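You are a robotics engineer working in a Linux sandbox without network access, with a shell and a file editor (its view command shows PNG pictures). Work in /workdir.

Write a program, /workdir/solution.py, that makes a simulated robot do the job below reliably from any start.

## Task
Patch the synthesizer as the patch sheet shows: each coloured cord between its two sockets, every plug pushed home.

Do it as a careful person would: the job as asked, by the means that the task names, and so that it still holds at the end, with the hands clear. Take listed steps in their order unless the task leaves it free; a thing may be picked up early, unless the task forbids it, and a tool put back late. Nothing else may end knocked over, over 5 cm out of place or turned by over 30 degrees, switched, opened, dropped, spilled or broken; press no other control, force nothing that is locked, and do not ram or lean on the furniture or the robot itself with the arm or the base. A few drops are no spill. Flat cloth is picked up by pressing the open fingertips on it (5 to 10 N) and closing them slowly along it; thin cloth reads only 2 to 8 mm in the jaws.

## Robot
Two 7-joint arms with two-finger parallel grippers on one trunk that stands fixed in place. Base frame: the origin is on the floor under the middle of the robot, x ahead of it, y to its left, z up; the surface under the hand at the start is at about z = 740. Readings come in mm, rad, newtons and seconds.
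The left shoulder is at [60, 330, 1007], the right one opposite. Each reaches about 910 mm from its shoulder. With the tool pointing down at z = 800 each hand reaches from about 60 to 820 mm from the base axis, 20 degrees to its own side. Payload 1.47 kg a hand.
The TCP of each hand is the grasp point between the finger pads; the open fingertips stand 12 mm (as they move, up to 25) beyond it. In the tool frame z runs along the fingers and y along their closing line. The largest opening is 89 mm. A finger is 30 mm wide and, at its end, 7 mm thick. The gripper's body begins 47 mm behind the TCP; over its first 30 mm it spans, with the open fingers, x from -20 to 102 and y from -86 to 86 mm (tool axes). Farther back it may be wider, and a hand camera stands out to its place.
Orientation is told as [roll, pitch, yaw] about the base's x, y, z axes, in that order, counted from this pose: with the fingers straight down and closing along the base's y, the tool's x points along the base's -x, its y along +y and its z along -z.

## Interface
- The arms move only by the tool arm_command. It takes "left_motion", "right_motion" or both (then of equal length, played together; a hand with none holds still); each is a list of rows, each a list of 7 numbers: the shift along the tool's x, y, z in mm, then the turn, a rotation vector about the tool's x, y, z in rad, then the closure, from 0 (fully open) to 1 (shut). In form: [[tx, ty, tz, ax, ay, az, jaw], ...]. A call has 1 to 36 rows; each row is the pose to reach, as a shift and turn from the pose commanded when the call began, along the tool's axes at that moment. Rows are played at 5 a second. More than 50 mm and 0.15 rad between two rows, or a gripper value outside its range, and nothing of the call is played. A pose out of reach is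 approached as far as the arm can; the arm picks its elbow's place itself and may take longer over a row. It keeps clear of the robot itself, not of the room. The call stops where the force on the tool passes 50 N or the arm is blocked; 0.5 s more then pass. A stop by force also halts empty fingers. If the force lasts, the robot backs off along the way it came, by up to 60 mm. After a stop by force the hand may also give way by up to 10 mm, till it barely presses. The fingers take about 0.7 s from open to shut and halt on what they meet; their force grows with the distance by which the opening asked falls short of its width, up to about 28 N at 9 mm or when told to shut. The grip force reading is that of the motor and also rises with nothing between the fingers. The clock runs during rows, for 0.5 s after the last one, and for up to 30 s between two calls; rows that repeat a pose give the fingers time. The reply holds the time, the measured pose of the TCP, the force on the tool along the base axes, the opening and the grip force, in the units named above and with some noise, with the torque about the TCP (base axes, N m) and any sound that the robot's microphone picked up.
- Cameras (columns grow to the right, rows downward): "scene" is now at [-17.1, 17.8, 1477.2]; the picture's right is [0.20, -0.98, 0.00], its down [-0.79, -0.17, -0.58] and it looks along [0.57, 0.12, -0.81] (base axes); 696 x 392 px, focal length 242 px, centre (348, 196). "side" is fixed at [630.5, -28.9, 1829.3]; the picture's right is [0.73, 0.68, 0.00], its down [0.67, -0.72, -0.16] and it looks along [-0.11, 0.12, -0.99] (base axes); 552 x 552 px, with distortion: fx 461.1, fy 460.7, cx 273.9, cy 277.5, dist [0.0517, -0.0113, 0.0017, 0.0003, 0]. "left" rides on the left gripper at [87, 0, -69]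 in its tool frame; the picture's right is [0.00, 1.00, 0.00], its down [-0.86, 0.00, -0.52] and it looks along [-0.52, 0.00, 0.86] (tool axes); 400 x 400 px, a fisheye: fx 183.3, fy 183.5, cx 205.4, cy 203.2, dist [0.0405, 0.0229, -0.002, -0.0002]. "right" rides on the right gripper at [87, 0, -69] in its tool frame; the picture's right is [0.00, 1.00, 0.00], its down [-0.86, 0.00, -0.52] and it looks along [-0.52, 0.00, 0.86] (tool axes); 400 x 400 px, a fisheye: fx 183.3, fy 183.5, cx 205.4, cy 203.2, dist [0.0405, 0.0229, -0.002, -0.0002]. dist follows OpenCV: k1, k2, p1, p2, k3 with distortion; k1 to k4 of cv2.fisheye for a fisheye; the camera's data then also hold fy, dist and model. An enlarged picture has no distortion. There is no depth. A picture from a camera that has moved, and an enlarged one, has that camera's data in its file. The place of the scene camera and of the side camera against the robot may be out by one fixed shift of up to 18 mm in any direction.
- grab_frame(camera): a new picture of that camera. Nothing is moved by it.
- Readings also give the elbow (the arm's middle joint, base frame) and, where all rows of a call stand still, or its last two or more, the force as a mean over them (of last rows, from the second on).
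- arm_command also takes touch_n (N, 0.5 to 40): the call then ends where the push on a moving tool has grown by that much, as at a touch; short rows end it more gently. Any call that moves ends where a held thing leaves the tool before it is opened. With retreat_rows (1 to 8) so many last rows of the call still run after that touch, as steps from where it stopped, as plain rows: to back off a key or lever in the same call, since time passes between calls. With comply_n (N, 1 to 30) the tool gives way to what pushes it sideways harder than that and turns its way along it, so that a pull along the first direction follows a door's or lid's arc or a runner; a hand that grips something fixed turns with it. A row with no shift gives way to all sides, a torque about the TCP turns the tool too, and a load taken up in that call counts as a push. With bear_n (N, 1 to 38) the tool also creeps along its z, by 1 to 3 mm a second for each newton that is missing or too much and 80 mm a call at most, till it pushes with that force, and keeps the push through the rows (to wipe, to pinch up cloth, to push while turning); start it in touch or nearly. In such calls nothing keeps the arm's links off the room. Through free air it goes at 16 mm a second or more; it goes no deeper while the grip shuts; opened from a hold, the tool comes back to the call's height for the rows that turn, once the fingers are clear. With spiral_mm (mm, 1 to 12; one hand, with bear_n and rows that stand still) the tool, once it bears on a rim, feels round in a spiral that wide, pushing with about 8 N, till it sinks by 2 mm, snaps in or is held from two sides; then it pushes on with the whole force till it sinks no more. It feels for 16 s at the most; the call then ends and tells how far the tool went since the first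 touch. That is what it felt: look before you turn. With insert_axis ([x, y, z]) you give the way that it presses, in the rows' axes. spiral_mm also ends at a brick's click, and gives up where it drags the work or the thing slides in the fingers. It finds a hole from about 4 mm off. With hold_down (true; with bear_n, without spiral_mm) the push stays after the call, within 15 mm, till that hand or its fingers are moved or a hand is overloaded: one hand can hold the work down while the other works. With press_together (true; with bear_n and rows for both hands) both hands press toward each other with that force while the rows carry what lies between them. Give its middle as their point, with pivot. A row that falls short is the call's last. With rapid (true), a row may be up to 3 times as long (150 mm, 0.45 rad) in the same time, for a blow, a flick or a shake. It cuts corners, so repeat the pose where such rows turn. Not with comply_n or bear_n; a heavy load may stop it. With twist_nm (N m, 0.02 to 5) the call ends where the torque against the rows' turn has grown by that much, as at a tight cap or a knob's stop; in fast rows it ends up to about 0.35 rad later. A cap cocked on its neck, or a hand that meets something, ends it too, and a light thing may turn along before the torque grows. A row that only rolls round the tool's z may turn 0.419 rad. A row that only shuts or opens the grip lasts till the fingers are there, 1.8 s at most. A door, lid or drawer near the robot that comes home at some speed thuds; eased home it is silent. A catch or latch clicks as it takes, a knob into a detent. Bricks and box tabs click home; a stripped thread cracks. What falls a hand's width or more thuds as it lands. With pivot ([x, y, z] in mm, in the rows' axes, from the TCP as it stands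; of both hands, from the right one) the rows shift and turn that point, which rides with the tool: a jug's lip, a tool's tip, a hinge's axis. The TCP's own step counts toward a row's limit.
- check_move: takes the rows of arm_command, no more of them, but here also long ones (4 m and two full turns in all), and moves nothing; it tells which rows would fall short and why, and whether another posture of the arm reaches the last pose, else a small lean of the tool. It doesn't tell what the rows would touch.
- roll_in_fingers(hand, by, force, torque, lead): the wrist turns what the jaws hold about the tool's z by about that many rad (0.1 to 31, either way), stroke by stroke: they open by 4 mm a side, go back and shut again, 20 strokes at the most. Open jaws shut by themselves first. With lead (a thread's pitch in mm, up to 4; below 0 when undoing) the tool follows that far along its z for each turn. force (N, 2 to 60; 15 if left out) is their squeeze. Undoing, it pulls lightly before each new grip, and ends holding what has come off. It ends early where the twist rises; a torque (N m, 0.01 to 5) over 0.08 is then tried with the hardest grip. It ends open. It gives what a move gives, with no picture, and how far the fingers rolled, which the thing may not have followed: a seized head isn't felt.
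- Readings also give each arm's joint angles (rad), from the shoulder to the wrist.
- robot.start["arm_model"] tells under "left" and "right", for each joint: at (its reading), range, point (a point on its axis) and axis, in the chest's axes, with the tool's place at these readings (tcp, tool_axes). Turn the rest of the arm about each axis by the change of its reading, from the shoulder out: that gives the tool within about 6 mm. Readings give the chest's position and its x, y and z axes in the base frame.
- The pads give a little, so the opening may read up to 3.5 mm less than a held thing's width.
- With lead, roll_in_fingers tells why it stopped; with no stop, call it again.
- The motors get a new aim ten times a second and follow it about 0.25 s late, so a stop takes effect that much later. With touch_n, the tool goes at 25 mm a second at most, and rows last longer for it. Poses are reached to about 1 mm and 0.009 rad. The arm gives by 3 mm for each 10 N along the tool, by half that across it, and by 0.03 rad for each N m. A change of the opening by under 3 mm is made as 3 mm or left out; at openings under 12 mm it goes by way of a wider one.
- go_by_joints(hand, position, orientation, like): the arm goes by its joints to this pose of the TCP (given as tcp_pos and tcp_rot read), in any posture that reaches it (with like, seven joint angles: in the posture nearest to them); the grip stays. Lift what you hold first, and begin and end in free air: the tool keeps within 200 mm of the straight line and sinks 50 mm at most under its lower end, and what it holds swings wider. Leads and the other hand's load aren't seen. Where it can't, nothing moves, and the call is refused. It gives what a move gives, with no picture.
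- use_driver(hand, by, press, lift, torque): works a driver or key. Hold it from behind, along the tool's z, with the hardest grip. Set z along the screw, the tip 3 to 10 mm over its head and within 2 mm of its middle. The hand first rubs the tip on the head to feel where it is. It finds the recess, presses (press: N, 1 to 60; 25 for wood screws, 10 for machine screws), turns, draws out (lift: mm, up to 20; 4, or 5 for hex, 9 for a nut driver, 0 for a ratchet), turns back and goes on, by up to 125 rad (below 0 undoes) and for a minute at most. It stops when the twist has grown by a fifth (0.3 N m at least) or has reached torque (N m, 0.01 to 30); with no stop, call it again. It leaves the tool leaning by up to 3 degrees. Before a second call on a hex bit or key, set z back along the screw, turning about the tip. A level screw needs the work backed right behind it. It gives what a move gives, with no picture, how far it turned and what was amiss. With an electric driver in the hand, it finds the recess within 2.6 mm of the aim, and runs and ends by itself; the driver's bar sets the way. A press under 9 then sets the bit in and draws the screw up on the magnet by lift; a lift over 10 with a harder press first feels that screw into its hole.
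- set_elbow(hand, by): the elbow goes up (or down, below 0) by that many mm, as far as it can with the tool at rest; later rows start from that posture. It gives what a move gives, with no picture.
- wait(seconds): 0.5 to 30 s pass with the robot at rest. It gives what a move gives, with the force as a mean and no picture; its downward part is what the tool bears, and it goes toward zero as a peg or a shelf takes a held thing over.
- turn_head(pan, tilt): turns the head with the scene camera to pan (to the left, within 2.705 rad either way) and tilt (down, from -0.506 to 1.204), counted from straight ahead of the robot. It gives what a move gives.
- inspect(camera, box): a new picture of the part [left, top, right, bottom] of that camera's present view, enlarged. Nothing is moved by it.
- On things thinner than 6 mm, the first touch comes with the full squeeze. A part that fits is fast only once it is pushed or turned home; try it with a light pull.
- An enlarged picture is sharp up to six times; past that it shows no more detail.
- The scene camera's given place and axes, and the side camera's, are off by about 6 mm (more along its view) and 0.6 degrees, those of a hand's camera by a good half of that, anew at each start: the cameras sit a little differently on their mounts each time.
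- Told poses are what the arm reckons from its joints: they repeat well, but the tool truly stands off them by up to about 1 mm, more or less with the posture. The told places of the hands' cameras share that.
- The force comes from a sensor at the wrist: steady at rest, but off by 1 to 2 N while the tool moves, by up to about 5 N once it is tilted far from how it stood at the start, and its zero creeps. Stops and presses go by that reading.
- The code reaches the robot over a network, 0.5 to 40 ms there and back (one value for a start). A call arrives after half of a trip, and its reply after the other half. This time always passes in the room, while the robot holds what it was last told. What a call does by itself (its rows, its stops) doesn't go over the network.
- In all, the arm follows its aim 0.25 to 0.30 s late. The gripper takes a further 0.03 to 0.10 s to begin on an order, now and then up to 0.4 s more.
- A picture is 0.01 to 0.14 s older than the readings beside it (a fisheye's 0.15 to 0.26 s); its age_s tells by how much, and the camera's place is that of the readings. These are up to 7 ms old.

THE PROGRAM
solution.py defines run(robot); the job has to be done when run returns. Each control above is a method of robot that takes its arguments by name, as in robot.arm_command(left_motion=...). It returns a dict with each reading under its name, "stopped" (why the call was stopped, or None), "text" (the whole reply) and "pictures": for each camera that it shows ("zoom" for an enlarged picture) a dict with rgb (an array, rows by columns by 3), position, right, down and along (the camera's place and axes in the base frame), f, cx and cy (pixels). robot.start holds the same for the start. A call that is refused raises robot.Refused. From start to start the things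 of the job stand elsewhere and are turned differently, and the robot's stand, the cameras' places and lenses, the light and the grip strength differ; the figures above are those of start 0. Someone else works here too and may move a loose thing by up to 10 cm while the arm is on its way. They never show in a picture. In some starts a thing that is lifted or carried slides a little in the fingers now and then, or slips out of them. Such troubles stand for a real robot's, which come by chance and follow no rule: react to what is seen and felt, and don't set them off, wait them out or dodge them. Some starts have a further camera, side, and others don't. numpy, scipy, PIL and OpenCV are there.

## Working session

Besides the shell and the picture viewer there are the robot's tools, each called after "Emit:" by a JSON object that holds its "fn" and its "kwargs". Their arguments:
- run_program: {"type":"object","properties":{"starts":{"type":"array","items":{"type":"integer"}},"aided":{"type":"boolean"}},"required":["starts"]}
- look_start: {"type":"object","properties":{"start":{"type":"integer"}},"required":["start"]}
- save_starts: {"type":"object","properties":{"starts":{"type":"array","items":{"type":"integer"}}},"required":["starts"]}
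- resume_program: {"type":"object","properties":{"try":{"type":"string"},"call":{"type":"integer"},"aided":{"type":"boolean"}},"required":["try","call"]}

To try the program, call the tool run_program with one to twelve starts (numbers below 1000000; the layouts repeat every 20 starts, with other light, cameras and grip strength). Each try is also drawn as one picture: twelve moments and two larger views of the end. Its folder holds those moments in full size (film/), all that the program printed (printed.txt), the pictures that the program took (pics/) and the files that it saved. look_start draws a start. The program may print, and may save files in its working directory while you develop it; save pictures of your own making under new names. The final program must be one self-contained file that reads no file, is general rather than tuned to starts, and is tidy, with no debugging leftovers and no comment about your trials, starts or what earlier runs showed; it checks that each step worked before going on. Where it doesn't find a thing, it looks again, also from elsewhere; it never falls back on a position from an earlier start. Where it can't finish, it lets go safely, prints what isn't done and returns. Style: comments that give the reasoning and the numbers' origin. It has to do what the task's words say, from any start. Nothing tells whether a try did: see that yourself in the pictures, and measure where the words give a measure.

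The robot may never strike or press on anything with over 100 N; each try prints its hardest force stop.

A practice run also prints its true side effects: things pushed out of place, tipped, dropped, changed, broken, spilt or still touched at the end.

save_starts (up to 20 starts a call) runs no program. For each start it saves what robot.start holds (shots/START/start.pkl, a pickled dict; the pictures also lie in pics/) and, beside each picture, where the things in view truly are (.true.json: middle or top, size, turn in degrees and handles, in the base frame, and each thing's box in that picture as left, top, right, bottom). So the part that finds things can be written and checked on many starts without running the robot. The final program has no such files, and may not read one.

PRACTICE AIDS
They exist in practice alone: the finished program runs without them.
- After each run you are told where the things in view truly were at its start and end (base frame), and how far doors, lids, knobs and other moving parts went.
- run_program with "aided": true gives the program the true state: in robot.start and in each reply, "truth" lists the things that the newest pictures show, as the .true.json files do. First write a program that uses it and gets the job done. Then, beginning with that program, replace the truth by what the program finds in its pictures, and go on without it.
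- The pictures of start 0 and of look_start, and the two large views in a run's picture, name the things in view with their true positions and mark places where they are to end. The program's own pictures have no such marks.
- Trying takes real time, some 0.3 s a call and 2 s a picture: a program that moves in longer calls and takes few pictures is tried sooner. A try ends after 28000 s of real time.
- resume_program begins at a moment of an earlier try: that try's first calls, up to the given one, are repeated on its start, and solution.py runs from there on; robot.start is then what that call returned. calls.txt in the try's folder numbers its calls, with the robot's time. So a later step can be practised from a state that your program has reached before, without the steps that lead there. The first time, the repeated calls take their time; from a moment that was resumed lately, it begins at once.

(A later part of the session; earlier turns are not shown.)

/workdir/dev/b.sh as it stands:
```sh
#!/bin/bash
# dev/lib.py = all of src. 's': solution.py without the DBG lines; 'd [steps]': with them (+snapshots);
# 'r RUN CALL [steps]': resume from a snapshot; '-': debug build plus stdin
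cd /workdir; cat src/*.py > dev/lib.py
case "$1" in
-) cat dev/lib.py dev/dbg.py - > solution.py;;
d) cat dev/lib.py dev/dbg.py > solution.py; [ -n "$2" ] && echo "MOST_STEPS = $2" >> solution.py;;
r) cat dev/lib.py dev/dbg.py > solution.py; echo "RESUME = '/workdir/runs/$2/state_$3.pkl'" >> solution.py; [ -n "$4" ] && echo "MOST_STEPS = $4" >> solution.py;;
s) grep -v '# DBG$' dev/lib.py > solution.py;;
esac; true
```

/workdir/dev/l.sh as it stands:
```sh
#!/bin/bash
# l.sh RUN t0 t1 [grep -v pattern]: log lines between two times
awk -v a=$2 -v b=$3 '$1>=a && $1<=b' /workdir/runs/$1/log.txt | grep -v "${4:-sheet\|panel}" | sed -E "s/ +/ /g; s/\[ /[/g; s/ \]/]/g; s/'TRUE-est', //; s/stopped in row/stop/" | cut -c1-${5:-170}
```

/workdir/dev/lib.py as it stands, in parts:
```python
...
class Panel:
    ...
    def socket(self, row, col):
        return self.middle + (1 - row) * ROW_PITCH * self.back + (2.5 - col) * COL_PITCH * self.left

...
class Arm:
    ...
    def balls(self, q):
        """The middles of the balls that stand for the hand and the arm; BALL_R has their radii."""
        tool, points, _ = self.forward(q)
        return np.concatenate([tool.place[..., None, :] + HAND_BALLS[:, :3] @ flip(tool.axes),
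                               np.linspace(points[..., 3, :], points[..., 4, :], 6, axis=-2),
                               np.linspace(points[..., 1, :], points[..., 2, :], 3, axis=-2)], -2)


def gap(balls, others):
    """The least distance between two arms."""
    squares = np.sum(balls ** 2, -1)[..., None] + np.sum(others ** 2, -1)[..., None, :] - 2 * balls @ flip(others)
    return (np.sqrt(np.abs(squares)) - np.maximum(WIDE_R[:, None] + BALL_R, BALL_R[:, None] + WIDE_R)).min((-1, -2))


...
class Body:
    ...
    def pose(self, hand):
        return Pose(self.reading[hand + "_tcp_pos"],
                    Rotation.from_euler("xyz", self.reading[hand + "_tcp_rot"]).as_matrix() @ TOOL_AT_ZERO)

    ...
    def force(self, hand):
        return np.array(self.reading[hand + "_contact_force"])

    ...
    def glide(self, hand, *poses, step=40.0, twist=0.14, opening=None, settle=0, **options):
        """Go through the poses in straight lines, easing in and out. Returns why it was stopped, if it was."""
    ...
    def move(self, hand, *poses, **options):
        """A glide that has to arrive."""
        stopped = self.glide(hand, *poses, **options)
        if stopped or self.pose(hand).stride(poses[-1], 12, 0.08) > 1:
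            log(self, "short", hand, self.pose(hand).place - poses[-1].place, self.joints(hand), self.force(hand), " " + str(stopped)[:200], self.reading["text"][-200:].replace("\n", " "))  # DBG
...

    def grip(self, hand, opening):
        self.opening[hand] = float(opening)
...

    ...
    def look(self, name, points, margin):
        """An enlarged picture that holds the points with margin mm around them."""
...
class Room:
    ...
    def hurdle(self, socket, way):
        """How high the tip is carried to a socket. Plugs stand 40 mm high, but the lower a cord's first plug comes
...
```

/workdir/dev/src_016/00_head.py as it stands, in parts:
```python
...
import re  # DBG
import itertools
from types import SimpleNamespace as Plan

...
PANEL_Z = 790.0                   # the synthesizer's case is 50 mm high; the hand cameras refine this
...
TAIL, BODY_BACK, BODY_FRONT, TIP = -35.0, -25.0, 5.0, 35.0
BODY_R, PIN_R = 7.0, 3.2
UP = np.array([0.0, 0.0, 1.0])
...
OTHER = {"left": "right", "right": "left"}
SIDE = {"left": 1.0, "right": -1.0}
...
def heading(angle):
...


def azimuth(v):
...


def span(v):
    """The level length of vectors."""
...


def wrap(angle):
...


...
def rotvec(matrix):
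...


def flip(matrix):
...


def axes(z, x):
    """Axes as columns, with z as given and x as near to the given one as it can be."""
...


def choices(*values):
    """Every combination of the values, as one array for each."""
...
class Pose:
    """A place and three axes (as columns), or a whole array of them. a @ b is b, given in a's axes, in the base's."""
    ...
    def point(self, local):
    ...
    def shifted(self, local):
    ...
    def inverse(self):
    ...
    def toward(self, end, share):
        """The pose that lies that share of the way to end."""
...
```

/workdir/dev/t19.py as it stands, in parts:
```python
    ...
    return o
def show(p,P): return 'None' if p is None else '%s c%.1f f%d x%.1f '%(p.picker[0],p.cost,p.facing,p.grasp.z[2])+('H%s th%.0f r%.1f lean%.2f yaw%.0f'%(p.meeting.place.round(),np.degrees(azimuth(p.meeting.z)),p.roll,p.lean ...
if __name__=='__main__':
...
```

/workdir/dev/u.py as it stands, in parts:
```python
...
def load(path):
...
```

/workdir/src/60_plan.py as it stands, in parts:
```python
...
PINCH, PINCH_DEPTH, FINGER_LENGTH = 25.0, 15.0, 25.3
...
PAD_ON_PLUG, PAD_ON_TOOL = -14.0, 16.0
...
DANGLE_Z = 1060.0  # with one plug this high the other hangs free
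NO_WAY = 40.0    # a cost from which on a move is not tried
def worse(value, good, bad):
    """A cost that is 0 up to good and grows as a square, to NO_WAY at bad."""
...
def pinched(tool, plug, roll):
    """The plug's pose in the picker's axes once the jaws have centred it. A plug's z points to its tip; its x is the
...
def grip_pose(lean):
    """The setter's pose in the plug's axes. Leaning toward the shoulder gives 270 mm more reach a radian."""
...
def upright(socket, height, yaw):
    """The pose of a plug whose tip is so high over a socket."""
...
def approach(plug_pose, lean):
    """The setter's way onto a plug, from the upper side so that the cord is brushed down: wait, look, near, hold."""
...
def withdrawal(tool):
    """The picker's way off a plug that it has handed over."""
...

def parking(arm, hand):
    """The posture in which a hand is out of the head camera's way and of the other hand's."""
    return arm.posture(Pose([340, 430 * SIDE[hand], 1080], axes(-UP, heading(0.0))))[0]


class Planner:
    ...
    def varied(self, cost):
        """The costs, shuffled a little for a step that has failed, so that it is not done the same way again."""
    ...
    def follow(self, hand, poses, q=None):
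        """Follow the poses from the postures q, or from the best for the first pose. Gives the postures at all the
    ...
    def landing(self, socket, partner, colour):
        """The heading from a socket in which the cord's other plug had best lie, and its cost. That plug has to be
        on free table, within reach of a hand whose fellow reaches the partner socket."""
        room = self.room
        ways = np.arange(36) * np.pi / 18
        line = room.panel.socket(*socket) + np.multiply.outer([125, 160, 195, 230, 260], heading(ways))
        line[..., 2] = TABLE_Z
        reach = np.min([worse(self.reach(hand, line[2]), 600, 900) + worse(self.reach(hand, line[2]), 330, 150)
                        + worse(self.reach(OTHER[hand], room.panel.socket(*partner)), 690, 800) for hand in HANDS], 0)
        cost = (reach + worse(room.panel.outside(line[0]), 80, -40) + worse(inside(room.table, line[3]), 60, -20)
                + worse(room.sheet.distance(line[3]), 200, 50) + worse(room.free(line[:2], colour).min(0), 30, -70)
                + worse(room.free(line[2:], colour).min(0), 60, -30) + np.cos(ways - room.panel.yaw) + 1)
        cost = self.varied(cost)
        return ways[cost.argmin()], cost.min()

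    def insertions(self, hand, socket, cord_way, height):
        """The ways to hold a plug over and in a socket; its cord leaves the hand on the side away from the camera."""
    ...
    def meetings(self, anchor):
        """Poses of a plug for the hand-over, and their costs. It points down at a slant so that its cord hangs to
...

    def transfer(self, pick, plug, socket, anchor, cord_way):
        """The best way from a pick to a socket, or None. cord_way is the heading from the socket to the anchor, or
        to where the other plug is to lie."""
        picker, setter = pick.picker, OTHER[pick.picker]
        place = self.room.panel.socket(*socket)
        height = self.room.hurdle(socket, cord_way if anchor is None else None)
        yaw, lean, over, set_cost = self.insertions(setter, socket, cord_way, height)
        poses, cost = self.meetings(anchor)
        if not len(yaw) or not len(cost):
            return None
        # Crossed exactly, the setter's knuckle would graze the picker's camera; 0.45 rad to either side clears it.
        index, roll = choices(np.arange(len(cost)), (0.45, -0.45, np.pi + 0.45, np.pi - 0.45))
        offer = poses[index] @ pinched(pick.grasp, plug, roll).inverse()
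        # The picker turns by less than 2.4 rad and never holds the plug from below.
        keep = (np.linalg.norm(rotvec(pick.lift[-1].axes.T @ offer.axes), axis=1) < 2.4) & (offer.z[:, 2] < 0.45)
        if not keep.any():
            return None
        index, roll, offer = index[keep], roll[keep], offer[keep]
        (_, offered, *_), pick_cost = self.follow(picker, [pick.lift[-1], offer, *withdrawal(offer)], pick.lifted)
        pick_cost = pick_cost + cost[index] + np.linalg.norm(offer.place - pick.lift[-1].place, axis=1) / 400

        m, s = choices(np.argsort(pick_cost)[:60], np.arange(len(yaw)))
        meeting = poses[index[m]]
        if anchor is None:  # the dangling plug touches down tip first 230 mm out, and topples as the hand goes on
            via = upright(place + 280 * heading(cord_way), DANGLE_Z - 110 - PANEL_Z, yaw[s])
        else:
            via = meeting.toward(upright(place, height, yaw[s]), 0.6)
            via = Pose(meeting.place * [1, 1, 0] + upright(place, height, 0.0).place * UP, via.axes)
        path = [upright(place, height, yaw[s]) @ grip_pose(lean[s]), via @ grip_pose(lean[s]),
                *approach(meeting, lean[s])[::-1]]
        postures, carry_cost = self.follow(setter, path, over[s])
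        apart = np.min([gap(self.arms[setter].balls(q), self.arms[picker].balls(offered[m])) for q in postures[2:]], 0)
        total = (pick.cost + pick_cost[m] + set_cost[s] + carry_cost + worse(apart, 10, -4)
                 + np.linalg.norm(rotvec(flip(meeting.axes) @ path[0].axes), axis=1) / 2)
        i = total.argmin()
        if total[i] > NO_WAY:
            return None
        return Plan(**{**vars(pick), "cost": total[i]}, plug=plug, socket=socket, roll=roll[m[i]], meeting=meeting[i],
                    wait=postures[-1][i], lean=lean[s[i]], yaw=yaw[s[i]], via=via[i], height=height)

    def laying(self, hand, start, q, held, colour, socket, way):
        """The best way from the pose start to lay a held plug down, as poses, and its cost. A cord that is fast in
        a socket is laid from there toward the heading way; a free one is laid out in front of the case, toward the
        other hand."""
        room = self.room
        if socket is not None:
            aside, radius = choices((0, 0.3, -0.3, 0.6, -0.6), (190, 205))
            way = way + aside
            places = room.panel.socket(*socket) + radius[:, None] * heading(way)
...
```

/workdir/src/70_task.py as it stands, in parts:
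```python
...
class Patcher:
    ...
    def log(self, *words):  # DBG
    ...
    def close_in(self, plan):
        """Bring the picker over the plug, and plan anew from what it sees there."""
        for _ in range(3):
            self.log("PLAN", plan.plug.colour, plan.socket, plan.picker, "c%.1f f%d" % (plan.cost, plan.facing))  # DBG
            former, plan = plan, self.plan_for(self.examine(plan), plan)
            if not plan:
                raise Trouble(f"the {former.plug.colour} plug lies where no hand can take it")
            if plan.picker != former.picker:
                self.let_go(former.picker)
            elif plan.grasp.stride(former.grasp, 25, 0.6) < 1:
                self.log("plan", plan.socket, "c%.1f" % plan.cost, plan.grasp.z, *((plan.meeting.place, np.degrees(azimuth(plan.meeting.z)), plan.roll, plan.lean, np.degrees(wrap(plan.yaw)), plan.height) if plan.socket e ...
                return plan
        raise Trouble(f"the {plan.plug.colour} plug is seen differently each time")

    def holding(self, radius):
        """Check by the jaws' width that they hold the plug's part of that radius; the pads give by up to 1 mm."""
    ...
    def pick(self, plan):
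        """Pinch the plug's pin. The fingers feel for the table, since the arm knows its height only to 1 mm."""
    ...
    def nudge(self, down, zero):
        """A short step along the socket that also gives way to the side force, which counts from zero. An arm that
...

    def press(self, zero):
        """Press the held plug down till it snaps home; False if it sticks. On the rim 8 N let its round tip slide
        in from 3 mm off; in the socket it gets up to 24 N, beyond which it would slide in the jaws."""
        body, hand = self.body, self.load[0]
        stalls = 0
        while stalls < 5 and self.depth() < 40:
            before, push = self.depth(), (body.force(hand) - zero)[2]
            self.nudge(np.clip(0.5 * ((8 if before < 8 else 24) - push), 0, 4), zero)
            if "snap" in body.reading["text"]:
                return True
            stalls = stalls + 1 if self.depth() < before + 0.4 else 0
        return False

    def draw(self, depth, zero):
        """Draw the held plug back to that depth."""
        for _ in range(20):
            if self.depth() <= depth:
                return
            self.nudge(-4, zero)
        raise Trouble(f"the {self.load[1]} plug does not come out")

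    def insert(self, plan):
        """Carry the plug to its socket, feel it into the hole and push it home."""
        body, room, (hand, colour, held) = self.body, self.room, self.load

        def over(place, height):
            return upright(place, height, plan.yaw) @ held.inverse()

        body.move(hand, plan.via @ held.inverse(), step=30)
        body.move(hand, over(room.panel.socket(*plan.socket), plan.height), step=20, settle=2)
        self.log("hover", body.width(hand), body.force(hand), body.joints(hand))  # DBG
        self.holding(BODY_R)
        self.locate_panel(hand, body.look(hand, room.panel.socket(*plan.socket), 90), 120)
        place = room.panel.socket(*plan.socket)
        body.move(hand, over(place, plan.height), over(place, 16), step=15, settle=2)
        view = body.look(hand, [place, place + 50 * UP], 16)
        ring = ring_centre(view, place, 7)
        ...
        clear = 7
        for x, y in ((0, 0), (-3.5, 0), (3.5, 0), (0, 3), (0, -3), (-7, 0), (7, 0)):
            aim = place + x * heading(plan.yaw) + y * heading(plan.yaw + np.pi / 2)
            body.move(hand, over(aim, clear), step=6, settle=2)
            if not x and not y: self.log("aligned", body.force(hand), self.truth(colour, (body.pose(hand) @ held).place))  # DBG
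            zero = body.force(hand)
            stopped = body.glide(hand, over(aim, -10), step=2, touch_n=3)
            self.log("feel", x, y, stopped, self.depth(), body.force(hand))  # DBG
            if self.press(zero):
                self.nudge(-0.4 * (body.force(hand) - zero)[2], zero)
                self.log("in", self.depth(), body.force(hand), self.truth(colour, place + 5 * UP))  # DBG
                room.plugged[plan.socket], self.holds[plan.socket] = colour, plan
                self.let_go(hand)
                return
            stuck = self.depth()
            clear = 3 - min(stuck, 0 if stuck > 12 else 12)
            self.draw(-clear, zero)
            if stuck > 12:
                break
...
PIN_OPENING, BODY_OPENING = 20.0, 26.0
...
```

View /workdir/start0/pics/000_scene.png

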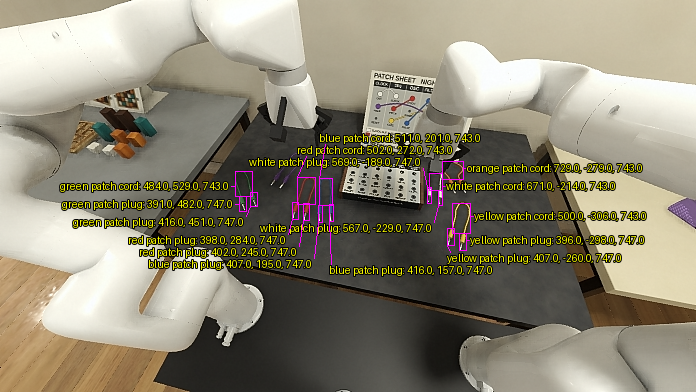

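```bash
cd /workdir && ls runs | tail -30; dev/l.sh 021_start3 0 2000 "nudge\|sheet" 200; ls runs/021_start3 runs/021_start3/film; cat dev/ins.py dev/p.py
```

```text
010_start18
010_start19
011_start1
012_start1
012_start13
012_start17
012_start19
012_start25
012_start7
013_start0
013_start19
013_start7
014_start19
015_start19
016_start0
016_start1
016_start2
016_start3
016_start4
016_start5
016_start6
016_start7
017_start2
018_start0
019_start0
020_start2
021_start3
021_start6
022_start3
023_start3
 29.1 panel [625.56 7.72 790.] -0.15 [18, 18, 18, 18, 18] {'scene': [-15.023, -4.779, -9.177, -0.01, 0.005, 0.008], 'left': [-0.678, 1.195, 3.813, 0.005, 0.002, 0.009], 'right': [1.542, 0.12, -3.855, 
 29.1 ---- call 22
 29.1 track scene 0.97 0.0
 29.1 standing 
 29.1 scan w(565,-223,172|0.97) w(571,-183,172|0.95) b(575,234,176|0.88) b(578,274,176|0.88) r(718,282,169|0.87) y(560,-361,-150|0.87) r(726,321,168|0.86) o(668,-290,168|0.85) g(512,382,-173|0.83) p(6
 29.1 PLAN blue (2, 2) left c4.3 f1
 43.6 examine [573.32 234.18 747.64] [-1. 0.08 0.01] 1.0 moved [-1.88 -0.27 0.64] ([-0.3, -0.2, -0.6], -94.0, 90)
 43.6 plan (2, 2) c3.2 [0. -0. -1.] [380. 75. 1020.] 150.0 -0.45 0.0 80.0 30.0
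 48.8 down stop 7 [0.2 0.52 -0.4] [0.3 0. 0.2]
 49.8 pinch 6.4 [0.3 0. -0.1]
 57.1 offered 6.4 [0.3 0.4 -0.6] [0.21 0.65 -0.14 1.8 1.09 2.32 -2.01]
 61.5 offer seen [0.94 -1.94 0.63] [0. -0. 1.] 0.95 ([0.3, 0.3, 0.8], 119.0, 35)
 64.7 grip 13.2 [0.2 0.3 0.1] [0.3 0.2 -0.5]
 76.9 hover 13.6 [-0.1 0.1 0.] [0.56 0.68 0.06 1.31 -0.04 1.15 -0.77]
 76.9 track right 0.38 0.0
 78.8 ring [-0.19 -0.32 0.]
 80.2 aligned [0. 0.1 0.] ([0.4, -0.4, 0.5], 54.0, 0)
 82.8 feel 0 0 None 10.28 [0.3 -0.5 0.7]
 87.6 note right [-2.2 -2.1 9.2] []
 88.8 note right [-2.2 -2.7 12.8] []
 90.0 note right [-1.3 -1. 10.9] []
 91.2 note right [0.1 0.1 12.4] []
 92.3 note right [-0.1 0.2 13.3] ['heard: snap']
 93.7 in 30.47 [4.1 2.9 4.9] ([0.5, -0.8, 0.0], 54.0, 1)
 99.2 ---- call 65
 99.2 track scene 0.92 0.0
 99.2 standing b22:1.00/-0.2/0.96R
 99.2 scan b(421,-40,-178|0.87)
 99.2 PLAN blue (0, 3) left c3.2 f1
 106.6 examine [421.54 -41.84 747.37] [-1. -0.04 0.02] 1.0 moved [0.11 -1.49 0.37] ([-0.5, -0.2, -0.4], 92.0, 90)
 106.6 plan (0, 3) c5.4 [0.1 0. -1.] [422.82 36.27 860.] 180.0 2.69 0.0 20.0 60.0
 111.3 down stop 7 [0.54 0.6 -0.17] [-0.1 -0.1 0.4]
 112.3 pinch 6.4 [0.1 -0.2 0.1]
 115.5 offered 6.4 [0.2 -0.4 -0.2] [1.38 0.92 -0.26 1.54 -0.75 1.8 1.97]
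 120.4 offer seen [-0.07 0.15 0.66] [-0.01 0.01 1.] 1.0 ([0.6, 0.7, 0.4], -168.0, 34)
 123.7 grip 13.6 [-0.3 0.3 -0.1] [0.2 -0.5 -0.3]
 127.6 short left [6.15 13.38 -49.6] [1.14 0.99 0.36 1.04 -1.14 2.39 1.86] [0. -0.1 0.] None 2.9] left joints allow a turn about the tool's z of: [4.887, -0.175] chest position: [-0.1, -0.1, 1006.8] c
 127.6 TROUBLE the left hand did not get where it was sent (it fell short)
 145.8 ---- call 91
 145.8 track scene 0.95 0.0
 145.8 standing b22:1.00/-0.1/0.97R
 145.8 scan b(425,58,166|0.88)
 145.8 PLAN blue (0, 3) left c9.6 f1
 153.1 examine [424.13 56.96 747.24] [-0.97 0.24 0.] 1.0 moved [-0.65 -1.19 0.24] ([-0.1, 0.0, -0.2], 77.0, 90)
 153.1 plan (0, 3) c6.2 [0.1 -0.02 -1.] [432.97 94.38 860.] 125.62 0.45 0.0 0.0 60.0
 157.8 down stop 7 [-0.12 0.35 -0.17] [0.1 -0.3 0.1]
 158.8 pinch 6.4 [0. -0.2 0.2]
 162.6 offered 6.4 [0. -0.1 -0.4] [0.02 0.66 -0.05 1.96 1.04 1.71 -2.16]
 168.5 offer seen [-0.67 -1.38 0.08] [-0. -0. 1.] 1.0 ([1.1, -0.2, 0.9], -4.0, 34)
 171.8 grip 13.2 [0.1 0.3 0.5] [-0.6 0.1 -0.3]
 184.0 hover 13.2 [-0.4 -0.1 -0.1] [0.58 0.81 -0.2 1.02 0.15 1.32 0.41]
 184.0 track right 0.52 0.0
 186.8 ring [-0.34 -0.4 0.]
 188.4 aligned [-0.2 0.2 -0.3] ([0.6, 0.1, 0.2], -135.0, 0)
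 191.0 feel 0 0 None 9.67 [-0.6 0.3 1.1]
 193.4 note right [-2.8 -1.2 7.7] []
 195.8 note right [-1.2 0.1 9.8] []
 196.9 note right [-2.7 -1.2 13.5] []
 198.2 note right [-3.1 -1.8 17.8] []
 199.3 note right [-3. -1.4 19.6] []
 200.5 note right [-0.7 0.1 20.5] []
 201.7 note right [0.7 0.6 18.5] []
 202.9 note right [-1.6 -0.9 18.5] []
 204.1 note right [-1.8 -0.2 21.9] []
 205.3 note right [0.5 0.4 21.1] []
 206.5 note right [-2.9 -0.9 24.] []
 207.7 note right [-1.1 -0.5 22.7] []
 208.9 note right [-0.9 0.6 23.4] []
 210.1 note right [4.2 1.6 17.3] []
 211.2 note right [2.3 1.8 13.5] []
 212.4 note right [3.3 1.9 9.1] []
 217.2 note right [2.4 1.5 -7.8] []
 218.4 note right [2.7 2. -12.] []
 219.6 note right [2.6 1.4 -15.3] []
 226.0 TROUBLE the blue plug did not go home
runs/021_start3:
calls.txt
film
film.png
log.txt
pics
printed.txt
solution.py
state_22.pkl
state_65.pkl
state_91.pkl

runs/021_start3/film:
00_0s.png
01_15s.png
02_32s.png
03_54s.png
04_72s.png
05_90s.png
06_112s.png
07_133s.png
08_158s.png
09_187s.png
10_220s.png
11_248s.png
#!/usr/bin/env python3
"""ins.py size KEY RUN...: the last picture before each log line with KEY, marked with the outcome"""
import sys, glob, os, cv2, numpy as np, re
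W=int(sys.argv[1]); key=sys.argv[2]; ims=[]
for run in sys.argv[3:]:
    calls=[l.split() for l in open(f'/workdir/runs/{run}/calls.txt')]
    times=[float(c[1]) for c in calls if c[3]=='inspect']
    fs=sorted(glob.glob(f'/workdir/runs/{run}/pics/*zoom.png'),key=lambda f:int(os.path.basename(f).split('_')[0]))
    times=np.array(times[len(times)-len(fs):])
    L=open(f'/workdir/runs/{run}/log.txt').read().split('\n')
    for i,l in enumerate(L):
        w=l.split()
        if len(w)>1 and w[1]=='PLAN': name=w[2][0]+''.join(re.findall(r'\d',w[3]+w[4]))
        if len(w)>1 and w[1]==key:
            t=float(w[0]); rest=[]
            for m in L[i+1:]:
                if 'PLAN' in m: break
                rest.append(m)
            ok='snap' in ' '.join(rest)
            if os.environ.get('BAD') and ok: continue
            im=cv2.imread(fs[np.flatnonzero(times<=t+0.25)[-1]]); im=cv2.resize(im,(W,W),interpolation=cv2.INTER_AREA)
            cv2.putText(im,'%s %s %d'%(run.split('start')[1],name,t),(2,12),0,0.42,(0,255,0) if ok else (0,0,255),1); ims.append(im)
n=1500//W; ims+=[np.zeros_like(ims[0])]*(-len(ims)%n)
cv2.imwrite('/workdir/dev/a.png',np.vstack([np.hstack(ims[i:i+n]) for i in range(0,len(ims),n)]))
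#!/usr/bin/env python3
"""p.py RUN t0 t1 [size] [maxwidth]: montage of the zoom pictures taken between two robot times"""
import sys, glob, os, subprocess
run=sys.argv[1]; t0,t1=float(sys.argv[2]),float(sys.argv[3])
calls=[l.split() for l in open(f'/workdir/runs/{run}/calls.txt')]
times=[float(c[1]) for c in calls if c[3]=='inspect']
nums=sorted(int(os.path.basename(f).split('_')[0]) for f in glob.glob(f'/workdir/runs/{run}/pics/*zoom.png'))
times=times[len(times)-len(nums):]
sel=[(n,t) for n,t in zip(nums,times) if t0<=t<=t1]
print(sel)
subprocess.run(['python3','/workdir/dev/z.py',run,','.join(str(n) for n,t in sel),'0']+sys.argv[4:])
```

```bash
cd /workdir && cp -r src dev/src_021 && python3 - <<'E'
import re
p='src/60_plan.py'; s=open(p).read()
old=s[s.index("    def transfer(self"):s.index("    def laying(self")]
new='''    def transfer(self, pick, plug, socket, anchor, cord_way):
        """The best way from a pick to a socket, or None. cord_way is the heading from the socket to the anchor, or
        to where the other plug is to lie."""
        picker, setter = pick.picker, OTHER[pick.picker]
        place = self.room.panel.socket(*socket)
        height = self.room.hurdle(socket, cord_way if anchor is None else None)
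        yaw, lean, over, set_cost = self.insertions(setter, socket, cord_way, height)
        poses, cost = self.meetings(anchor)
        if not len(yaw) or not len(cost):
            return None
        # Crossed exactly, the setter's knuckle would graze the picker's camera; 0.45 rad to either side clears it.
        index, roll = choices(np.arange(len(cost)), (0.45, -0.45, np.pi + 0.45, np.pi - 0.45))
        offer = poses[index] @ pinched(pick.grasp, plug, roll).inverse()
        # The picker turns by less than 2.4 rad and never holds the plug from below.
        keep = (np.linalg.norm(rotvec(pick.lift[-1].axes.T @ offer.axes), axis=1) < 2.4) & (offer.z[:, 2] < 0.45)
        if not keep.any():
            return None
        index, roll, offer = index[keep], roll[keep], offer[keep]
        (_, *offered), pick_cost = self.follow(picker, [pick.lift[-1], offer, *withdrawal(offer)], pick.lifted)
        offered.append((offered[-1] + parking(self.arms[picker], picker)) / 2)
        # A wrist that reaches round to the setter's side would have to go home under the setter's arm.
        pick_cost = (pick_cost + cost[index] + np.linalg.norm(offer.place - pick.lift[-1].place, axis=1) / 400
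                     + worse(-SIDE[picker] * offer.point(-250 * UP)[:, 1], 0, 220))

        m, s = choices(np.argsort(pick_cost)[:60], np.arange(len(yaw)))
        meeting, goal = poses[index[m]], upright(place, height, yaw[s])
        if anchor is None:  # the dangling plug touches down tip first 230 mm out, and topples as the hand goes on
            vias, twist = [upright(place + 280 * heading(cord_way), DANGLE_Z - 110 - PANEL_Z, yaw[s])], 0.0
        else:
            vias, twist = roundabout(pick.grasp @ pinched(pick.grasp, plug, roll[m]), meeting, goal, anchor)
        path = [pose @ grip_pose(lean[s]) for pose in (goal, *vias[::-1])] + approach(meeting, lean[s])[::-1]
        postures, carry_cost = self.follow(setter, path, over[s])
        taking = [self.arms[setter].balls(q) for q in postures[-4:]]
        giving = [self.arms[picker].balls(q[m]) for q in offered]
        apart = np.min([gap(balls, giving[0]) for balls in taking] + [gap(taking[0], balls) for balls in giving], 0)
        total = (pick.cost + pick_cost[m] + set_cost[s] + carry_cost + worse(apart, 10, -4)
                 + np.linalg.norm(rotvec(flip(meeting.axes) @ goal.axes), axis=1) / 2 + worse(np.abs(twist), 2.6, 8.5))
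        i = total.argmin()
        if total[i] > NO_WAY:
            return None
        twist = twist + 0 * total  # DBG
        return Plan(**{**vars(pick), "cost": total[i]}, plug=plug, socket=socket, roll=roll[m[i]], meeting=meeting[i],
                    twist=twist[i],  # DBG
                    wait=postures[-1][i], lean=lean[s[i]], yaw=yaw[s[i]], vias=[via[i] for via in vias], height=height)

'''
s=s.replace(old,new)
s=s.replace('''def parking(arm, hand):''','''def plug_yaw(pose):
    """The heading of a plug's x once its tip is tilted straight down."""
    return azimuth(pose.x + pose.x[..., 2:] / (1 - pose.z[..., 2:]) * pose.z)


def roundabout(lying, meeting, goal, anchor):
    """The poses by which a plug goes from the hand-over to its socket while its cord is fast at anchor, and the twist
    that the cord has then. It goes round the anchor in the sense in which it turns itself: the other way round, its
    cord would wind about the pin and keep it from going home."""
    first, start, end = (azimuth(pose.place - anchor) for pose in (lying, meeting, goal))
    spin = wrap(plug_yaw(goal) - plug_yaw(meeting))
    arc = wrap(plug_yaw(meeting) - start) + spin - wrap(plug_yaw(goal) - end)
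    vias = []
    for share in (0.15, 0.45, 0.75):
        radius = np.clip((1 - share) * span(meeting.place - anchor) + share * span(goal.place - anchor), 70, 160)
        place = anchor * [1, 1, 0] + radius[:, None] * heading(start + share * arc) + goal.place * UP
        vias.append(Pose(place, meeting.toward(goal, share).axes))
    # A flat arch that is swung round one foot turns its other foot twice as far.
    twist = (wrap(azimuth(lying.z) - first) + wrap(plug_yaw(meeting) - plug_yaw(lying)) + spin
             - 2 * (wrap(start - first) + arc))
    return vias, twist


@functools.cache
def parking(arm, hand):''')
open(p,'w').write(s)

p='src/00_head.py'; s=open(p).read()
s=s.replace("import itertools\n","import functools\nimport itertools\n")
open(p,'w').write(s)

p='src/70_task.py'; s=open(p).read()
s=s.replace("np.degrees(wrap(plan.yaw)), plan.height)","np.degrees(wrap(plan.yaw)), plan.height, 'tw', np.degrees(plan.twist))")
old=s[s.index("    def press(self"):s.index("    def draw(self")]
new='''    def press(self, zero, most):
        """Press the held plug down with up to most N till it snaps home; False if it sticks. On the rim 8 N let its
        round tip slide in from 3 mm off."""
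        body, hand = self.body, self.load[0]
        stalls, home = 0, False
        while not home and stalls < 4 and self.depth() < 38:
            before, push = self.depth(), (body.force(hand) - zero)[2]
            self.nudge(np.clip(0.5 * ((8 if before < 8 else most) - push), 0, 4), zero)
            home = "snap" in body.reading["text"]
            stalls = stalls + 1 if self.depth() < before + 0.4 else 0
        for _ in range(2):
            self.nudge(-0.4 * (body.force(hand) - zero)[2], zero)
        return home

    def shove(self, zero):
        """Press a plug that sticks half way by the back of its body, with the jaws shut round the strain relief:
        that gives it 38 N, where the grip on the body slides at 25. If it still sticks, take its body again."""
        body, (hand, colour, held) = self.body, self.load
        stuck = body.pose(hand) + self.depth() * UP
        body.grip(hand, PIN_OPENING)
        body.move(hand, stuck + 12 * UP, step=10, settle=1)
        body.grip(hand, 10)
        body.glide(hand, stuck + -12 * UP, step=3, touch_n=3)
        width = body.grip(hand, 0)
        reach = FINGER_LENGTH - PAD_ON_TOOL + PAD_ON_PLUG - BODY_BACK
        self.load = hand, colour, held.shifted(reach * UP)
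        self.log("shove", width, self.depth(), body.force(hand))  # DBG
        if self.press(zero, 38):
            return True
        depth = self.depth()
        body.grip(hand, PIN_OPENING)
        body.look(hand, self.room.panel.middle * UP + stuck.place * [1, 1, 0], 50)  # DBG
        body.glide(hand, stuck + -depth * UP, step=5, settle=1, touch_n=10)
        body.grip(hand, 0)
        self.load = hand, colour, held
        self.holding(BODY_R)
        return False

'''
s=s.replace(old,new)
s=s.replace("body.move(hand, plan.via @ held.inverse(), step=30)","body.move(hand, *(via @ held.inverse() for via in plan.vias), step=30)")
old=s[s.index("            if self.press(zero):"):s.index('                self.log("in"')]
s=s.replace(old,"            if self.press(zero, 22) or (self.depth() > 12 and self.shove(zero)):\n")
open(p,'w').write(s)
E
python3 --version; dev/b.sh d; cd dev; sed -i "s/'H%s th%.0f r%.1f lean%.2f yaw%.0f'%(p.meeting.place.round(),/'tw%.0f H%s th%.0f r%.1f lean%.2f yaw%.0f'%(np.degrees(p.twist),p.meeting.place.round(),/" t19.py; time python3 t19.py 3 9 2>&1 | cut -c1-220
```

```text
Python 3.13.15
L 3 (632, -2, -0.14)
  w way110 c6.4 | r c23.7 f1 x-1.0 tw0 H[ 440.  -75. 1020.] th-120 r2.7 lean0.00 yaw-100 | l c14.4 f-1 x-1.0 tw-278 H[515. 107. 860.] th146 r3.6 lean-0.30 yaw-160 3s
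  r way170 c0.8 | l c3.7 f1 x-1.0 tw0 H[ 440.  220. 1020.] th120 r0.5 lean0.00 yaw20 | r c3.7 f1 x-1.0 tw-107 H[482.   8. 900.] th-126 r2.7 lean0.00 yaw-100 4s
  y way170 c0.0 | r c2.4 f1 x-1.0 tw0 H[ 440.  -75. 1020.] th-120 r2.7 lean0.00 yaw-40 | r c4.4 f1 x-1.0 tw-46 H[475. -38. 900.] th-140 r2.7 lean0.15 yaw-60 4s
  b way170 c0.0 | l c2.4 f1 x-1.0 tw0 H[ 440.   75. 1020.] th120 r0.5 lean0.00 yaw20 | r c3.9 f1 x-1.0 tw-126 H[468. -83. 900.] th-140 r2.7 lean0.15 yaw-80 4s
  g way170 c0.0 | l c2.8 f1 x-1.0 tw0 H[ 440.   75. 1020.] th120 r0.5 lean0.00 yaw20 | l c4.5 f1 x-1.0 tw184 H[507. 128. 860.] th120 r0.5 lean0.00 yaw-40 4s
L 9 (649, -69, -0.14)
  w way110 c2.4 | r c27.8 f1 x-1.0 tw0 H[ 440. -220. 1020.] th-120 r2.7 lean0.15 yaw-80 | l c13.9 f1 x-1.0 tw-298 H[532.  40. 860.] th146 r0.5 lean-0.15 yaw-180 2s
  r way170 c0.8 | l c2.3 f1 x-1.0 tw0 H[ 440.   75. 1020.] th120 r0.5 lean0.00 yaw20 | r c5.7 f1 x-1.0 tw-47 H[499. -59. 900.] th-126 r2.7 lean0.15 yaw-40 4s
  y way170 c0.0 | r c2.8 f1 x-1.0 tw0 H[ 380. -220. 1020.] th-120 r2.7 lean0.00 yaw-40 | r c6.0 f1 x-1.0 tw-26 H[ 492. -105.  900.] th-140 r2.7 lean0.30 yaw-40 3s
  b way170 c0.0 | l c16.5 f1 x-1.0 tw0 H[ 380.  -75. 1020.] th180 r-0.5 lean-0.15 yaw0 | l c3.1 f1 x-1.0 tw166 H[516.  43. 900.] th140 r0.5 lean0.00 yaw-20 4s
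  g way170 c0.0 | l c2.6 f1 x-1.0 tw0 H[ 380.  220. 1020.] th120 r0.5 lean0.00 yaw20 | l c4.1 f1 x-1.0 tw204 H[510.  -3. 900.] th140 r0.5 lean0.00 yaw-20 3s
real	0m38.121s
user	0m37.744s
sys	0m0.433s
```

```bash
cd /workdir && python3 - <<'E'
p='src/60_plan.py'; s=open(p).read()
old='''        cost = self.varied(cost)
        return ways[cost.argmin()], cost.min()
'''
new='''        # The farther that plug has to go round this one, the more the cord gets twisted.
        around = np.abs(wrap(ways - azimuth(room.panel.socket(*partner) - room.panel.socket(*socket))))
        cost = self.varied(cost + worse(around, 2.0, 4.8))
        return ways[cost.argmin()], cost.min()
'''
assert old in s
s=s.replace(old,new); open(p,'w').write(s)
E
dev/b.sh d
```

```text
(no output)
```

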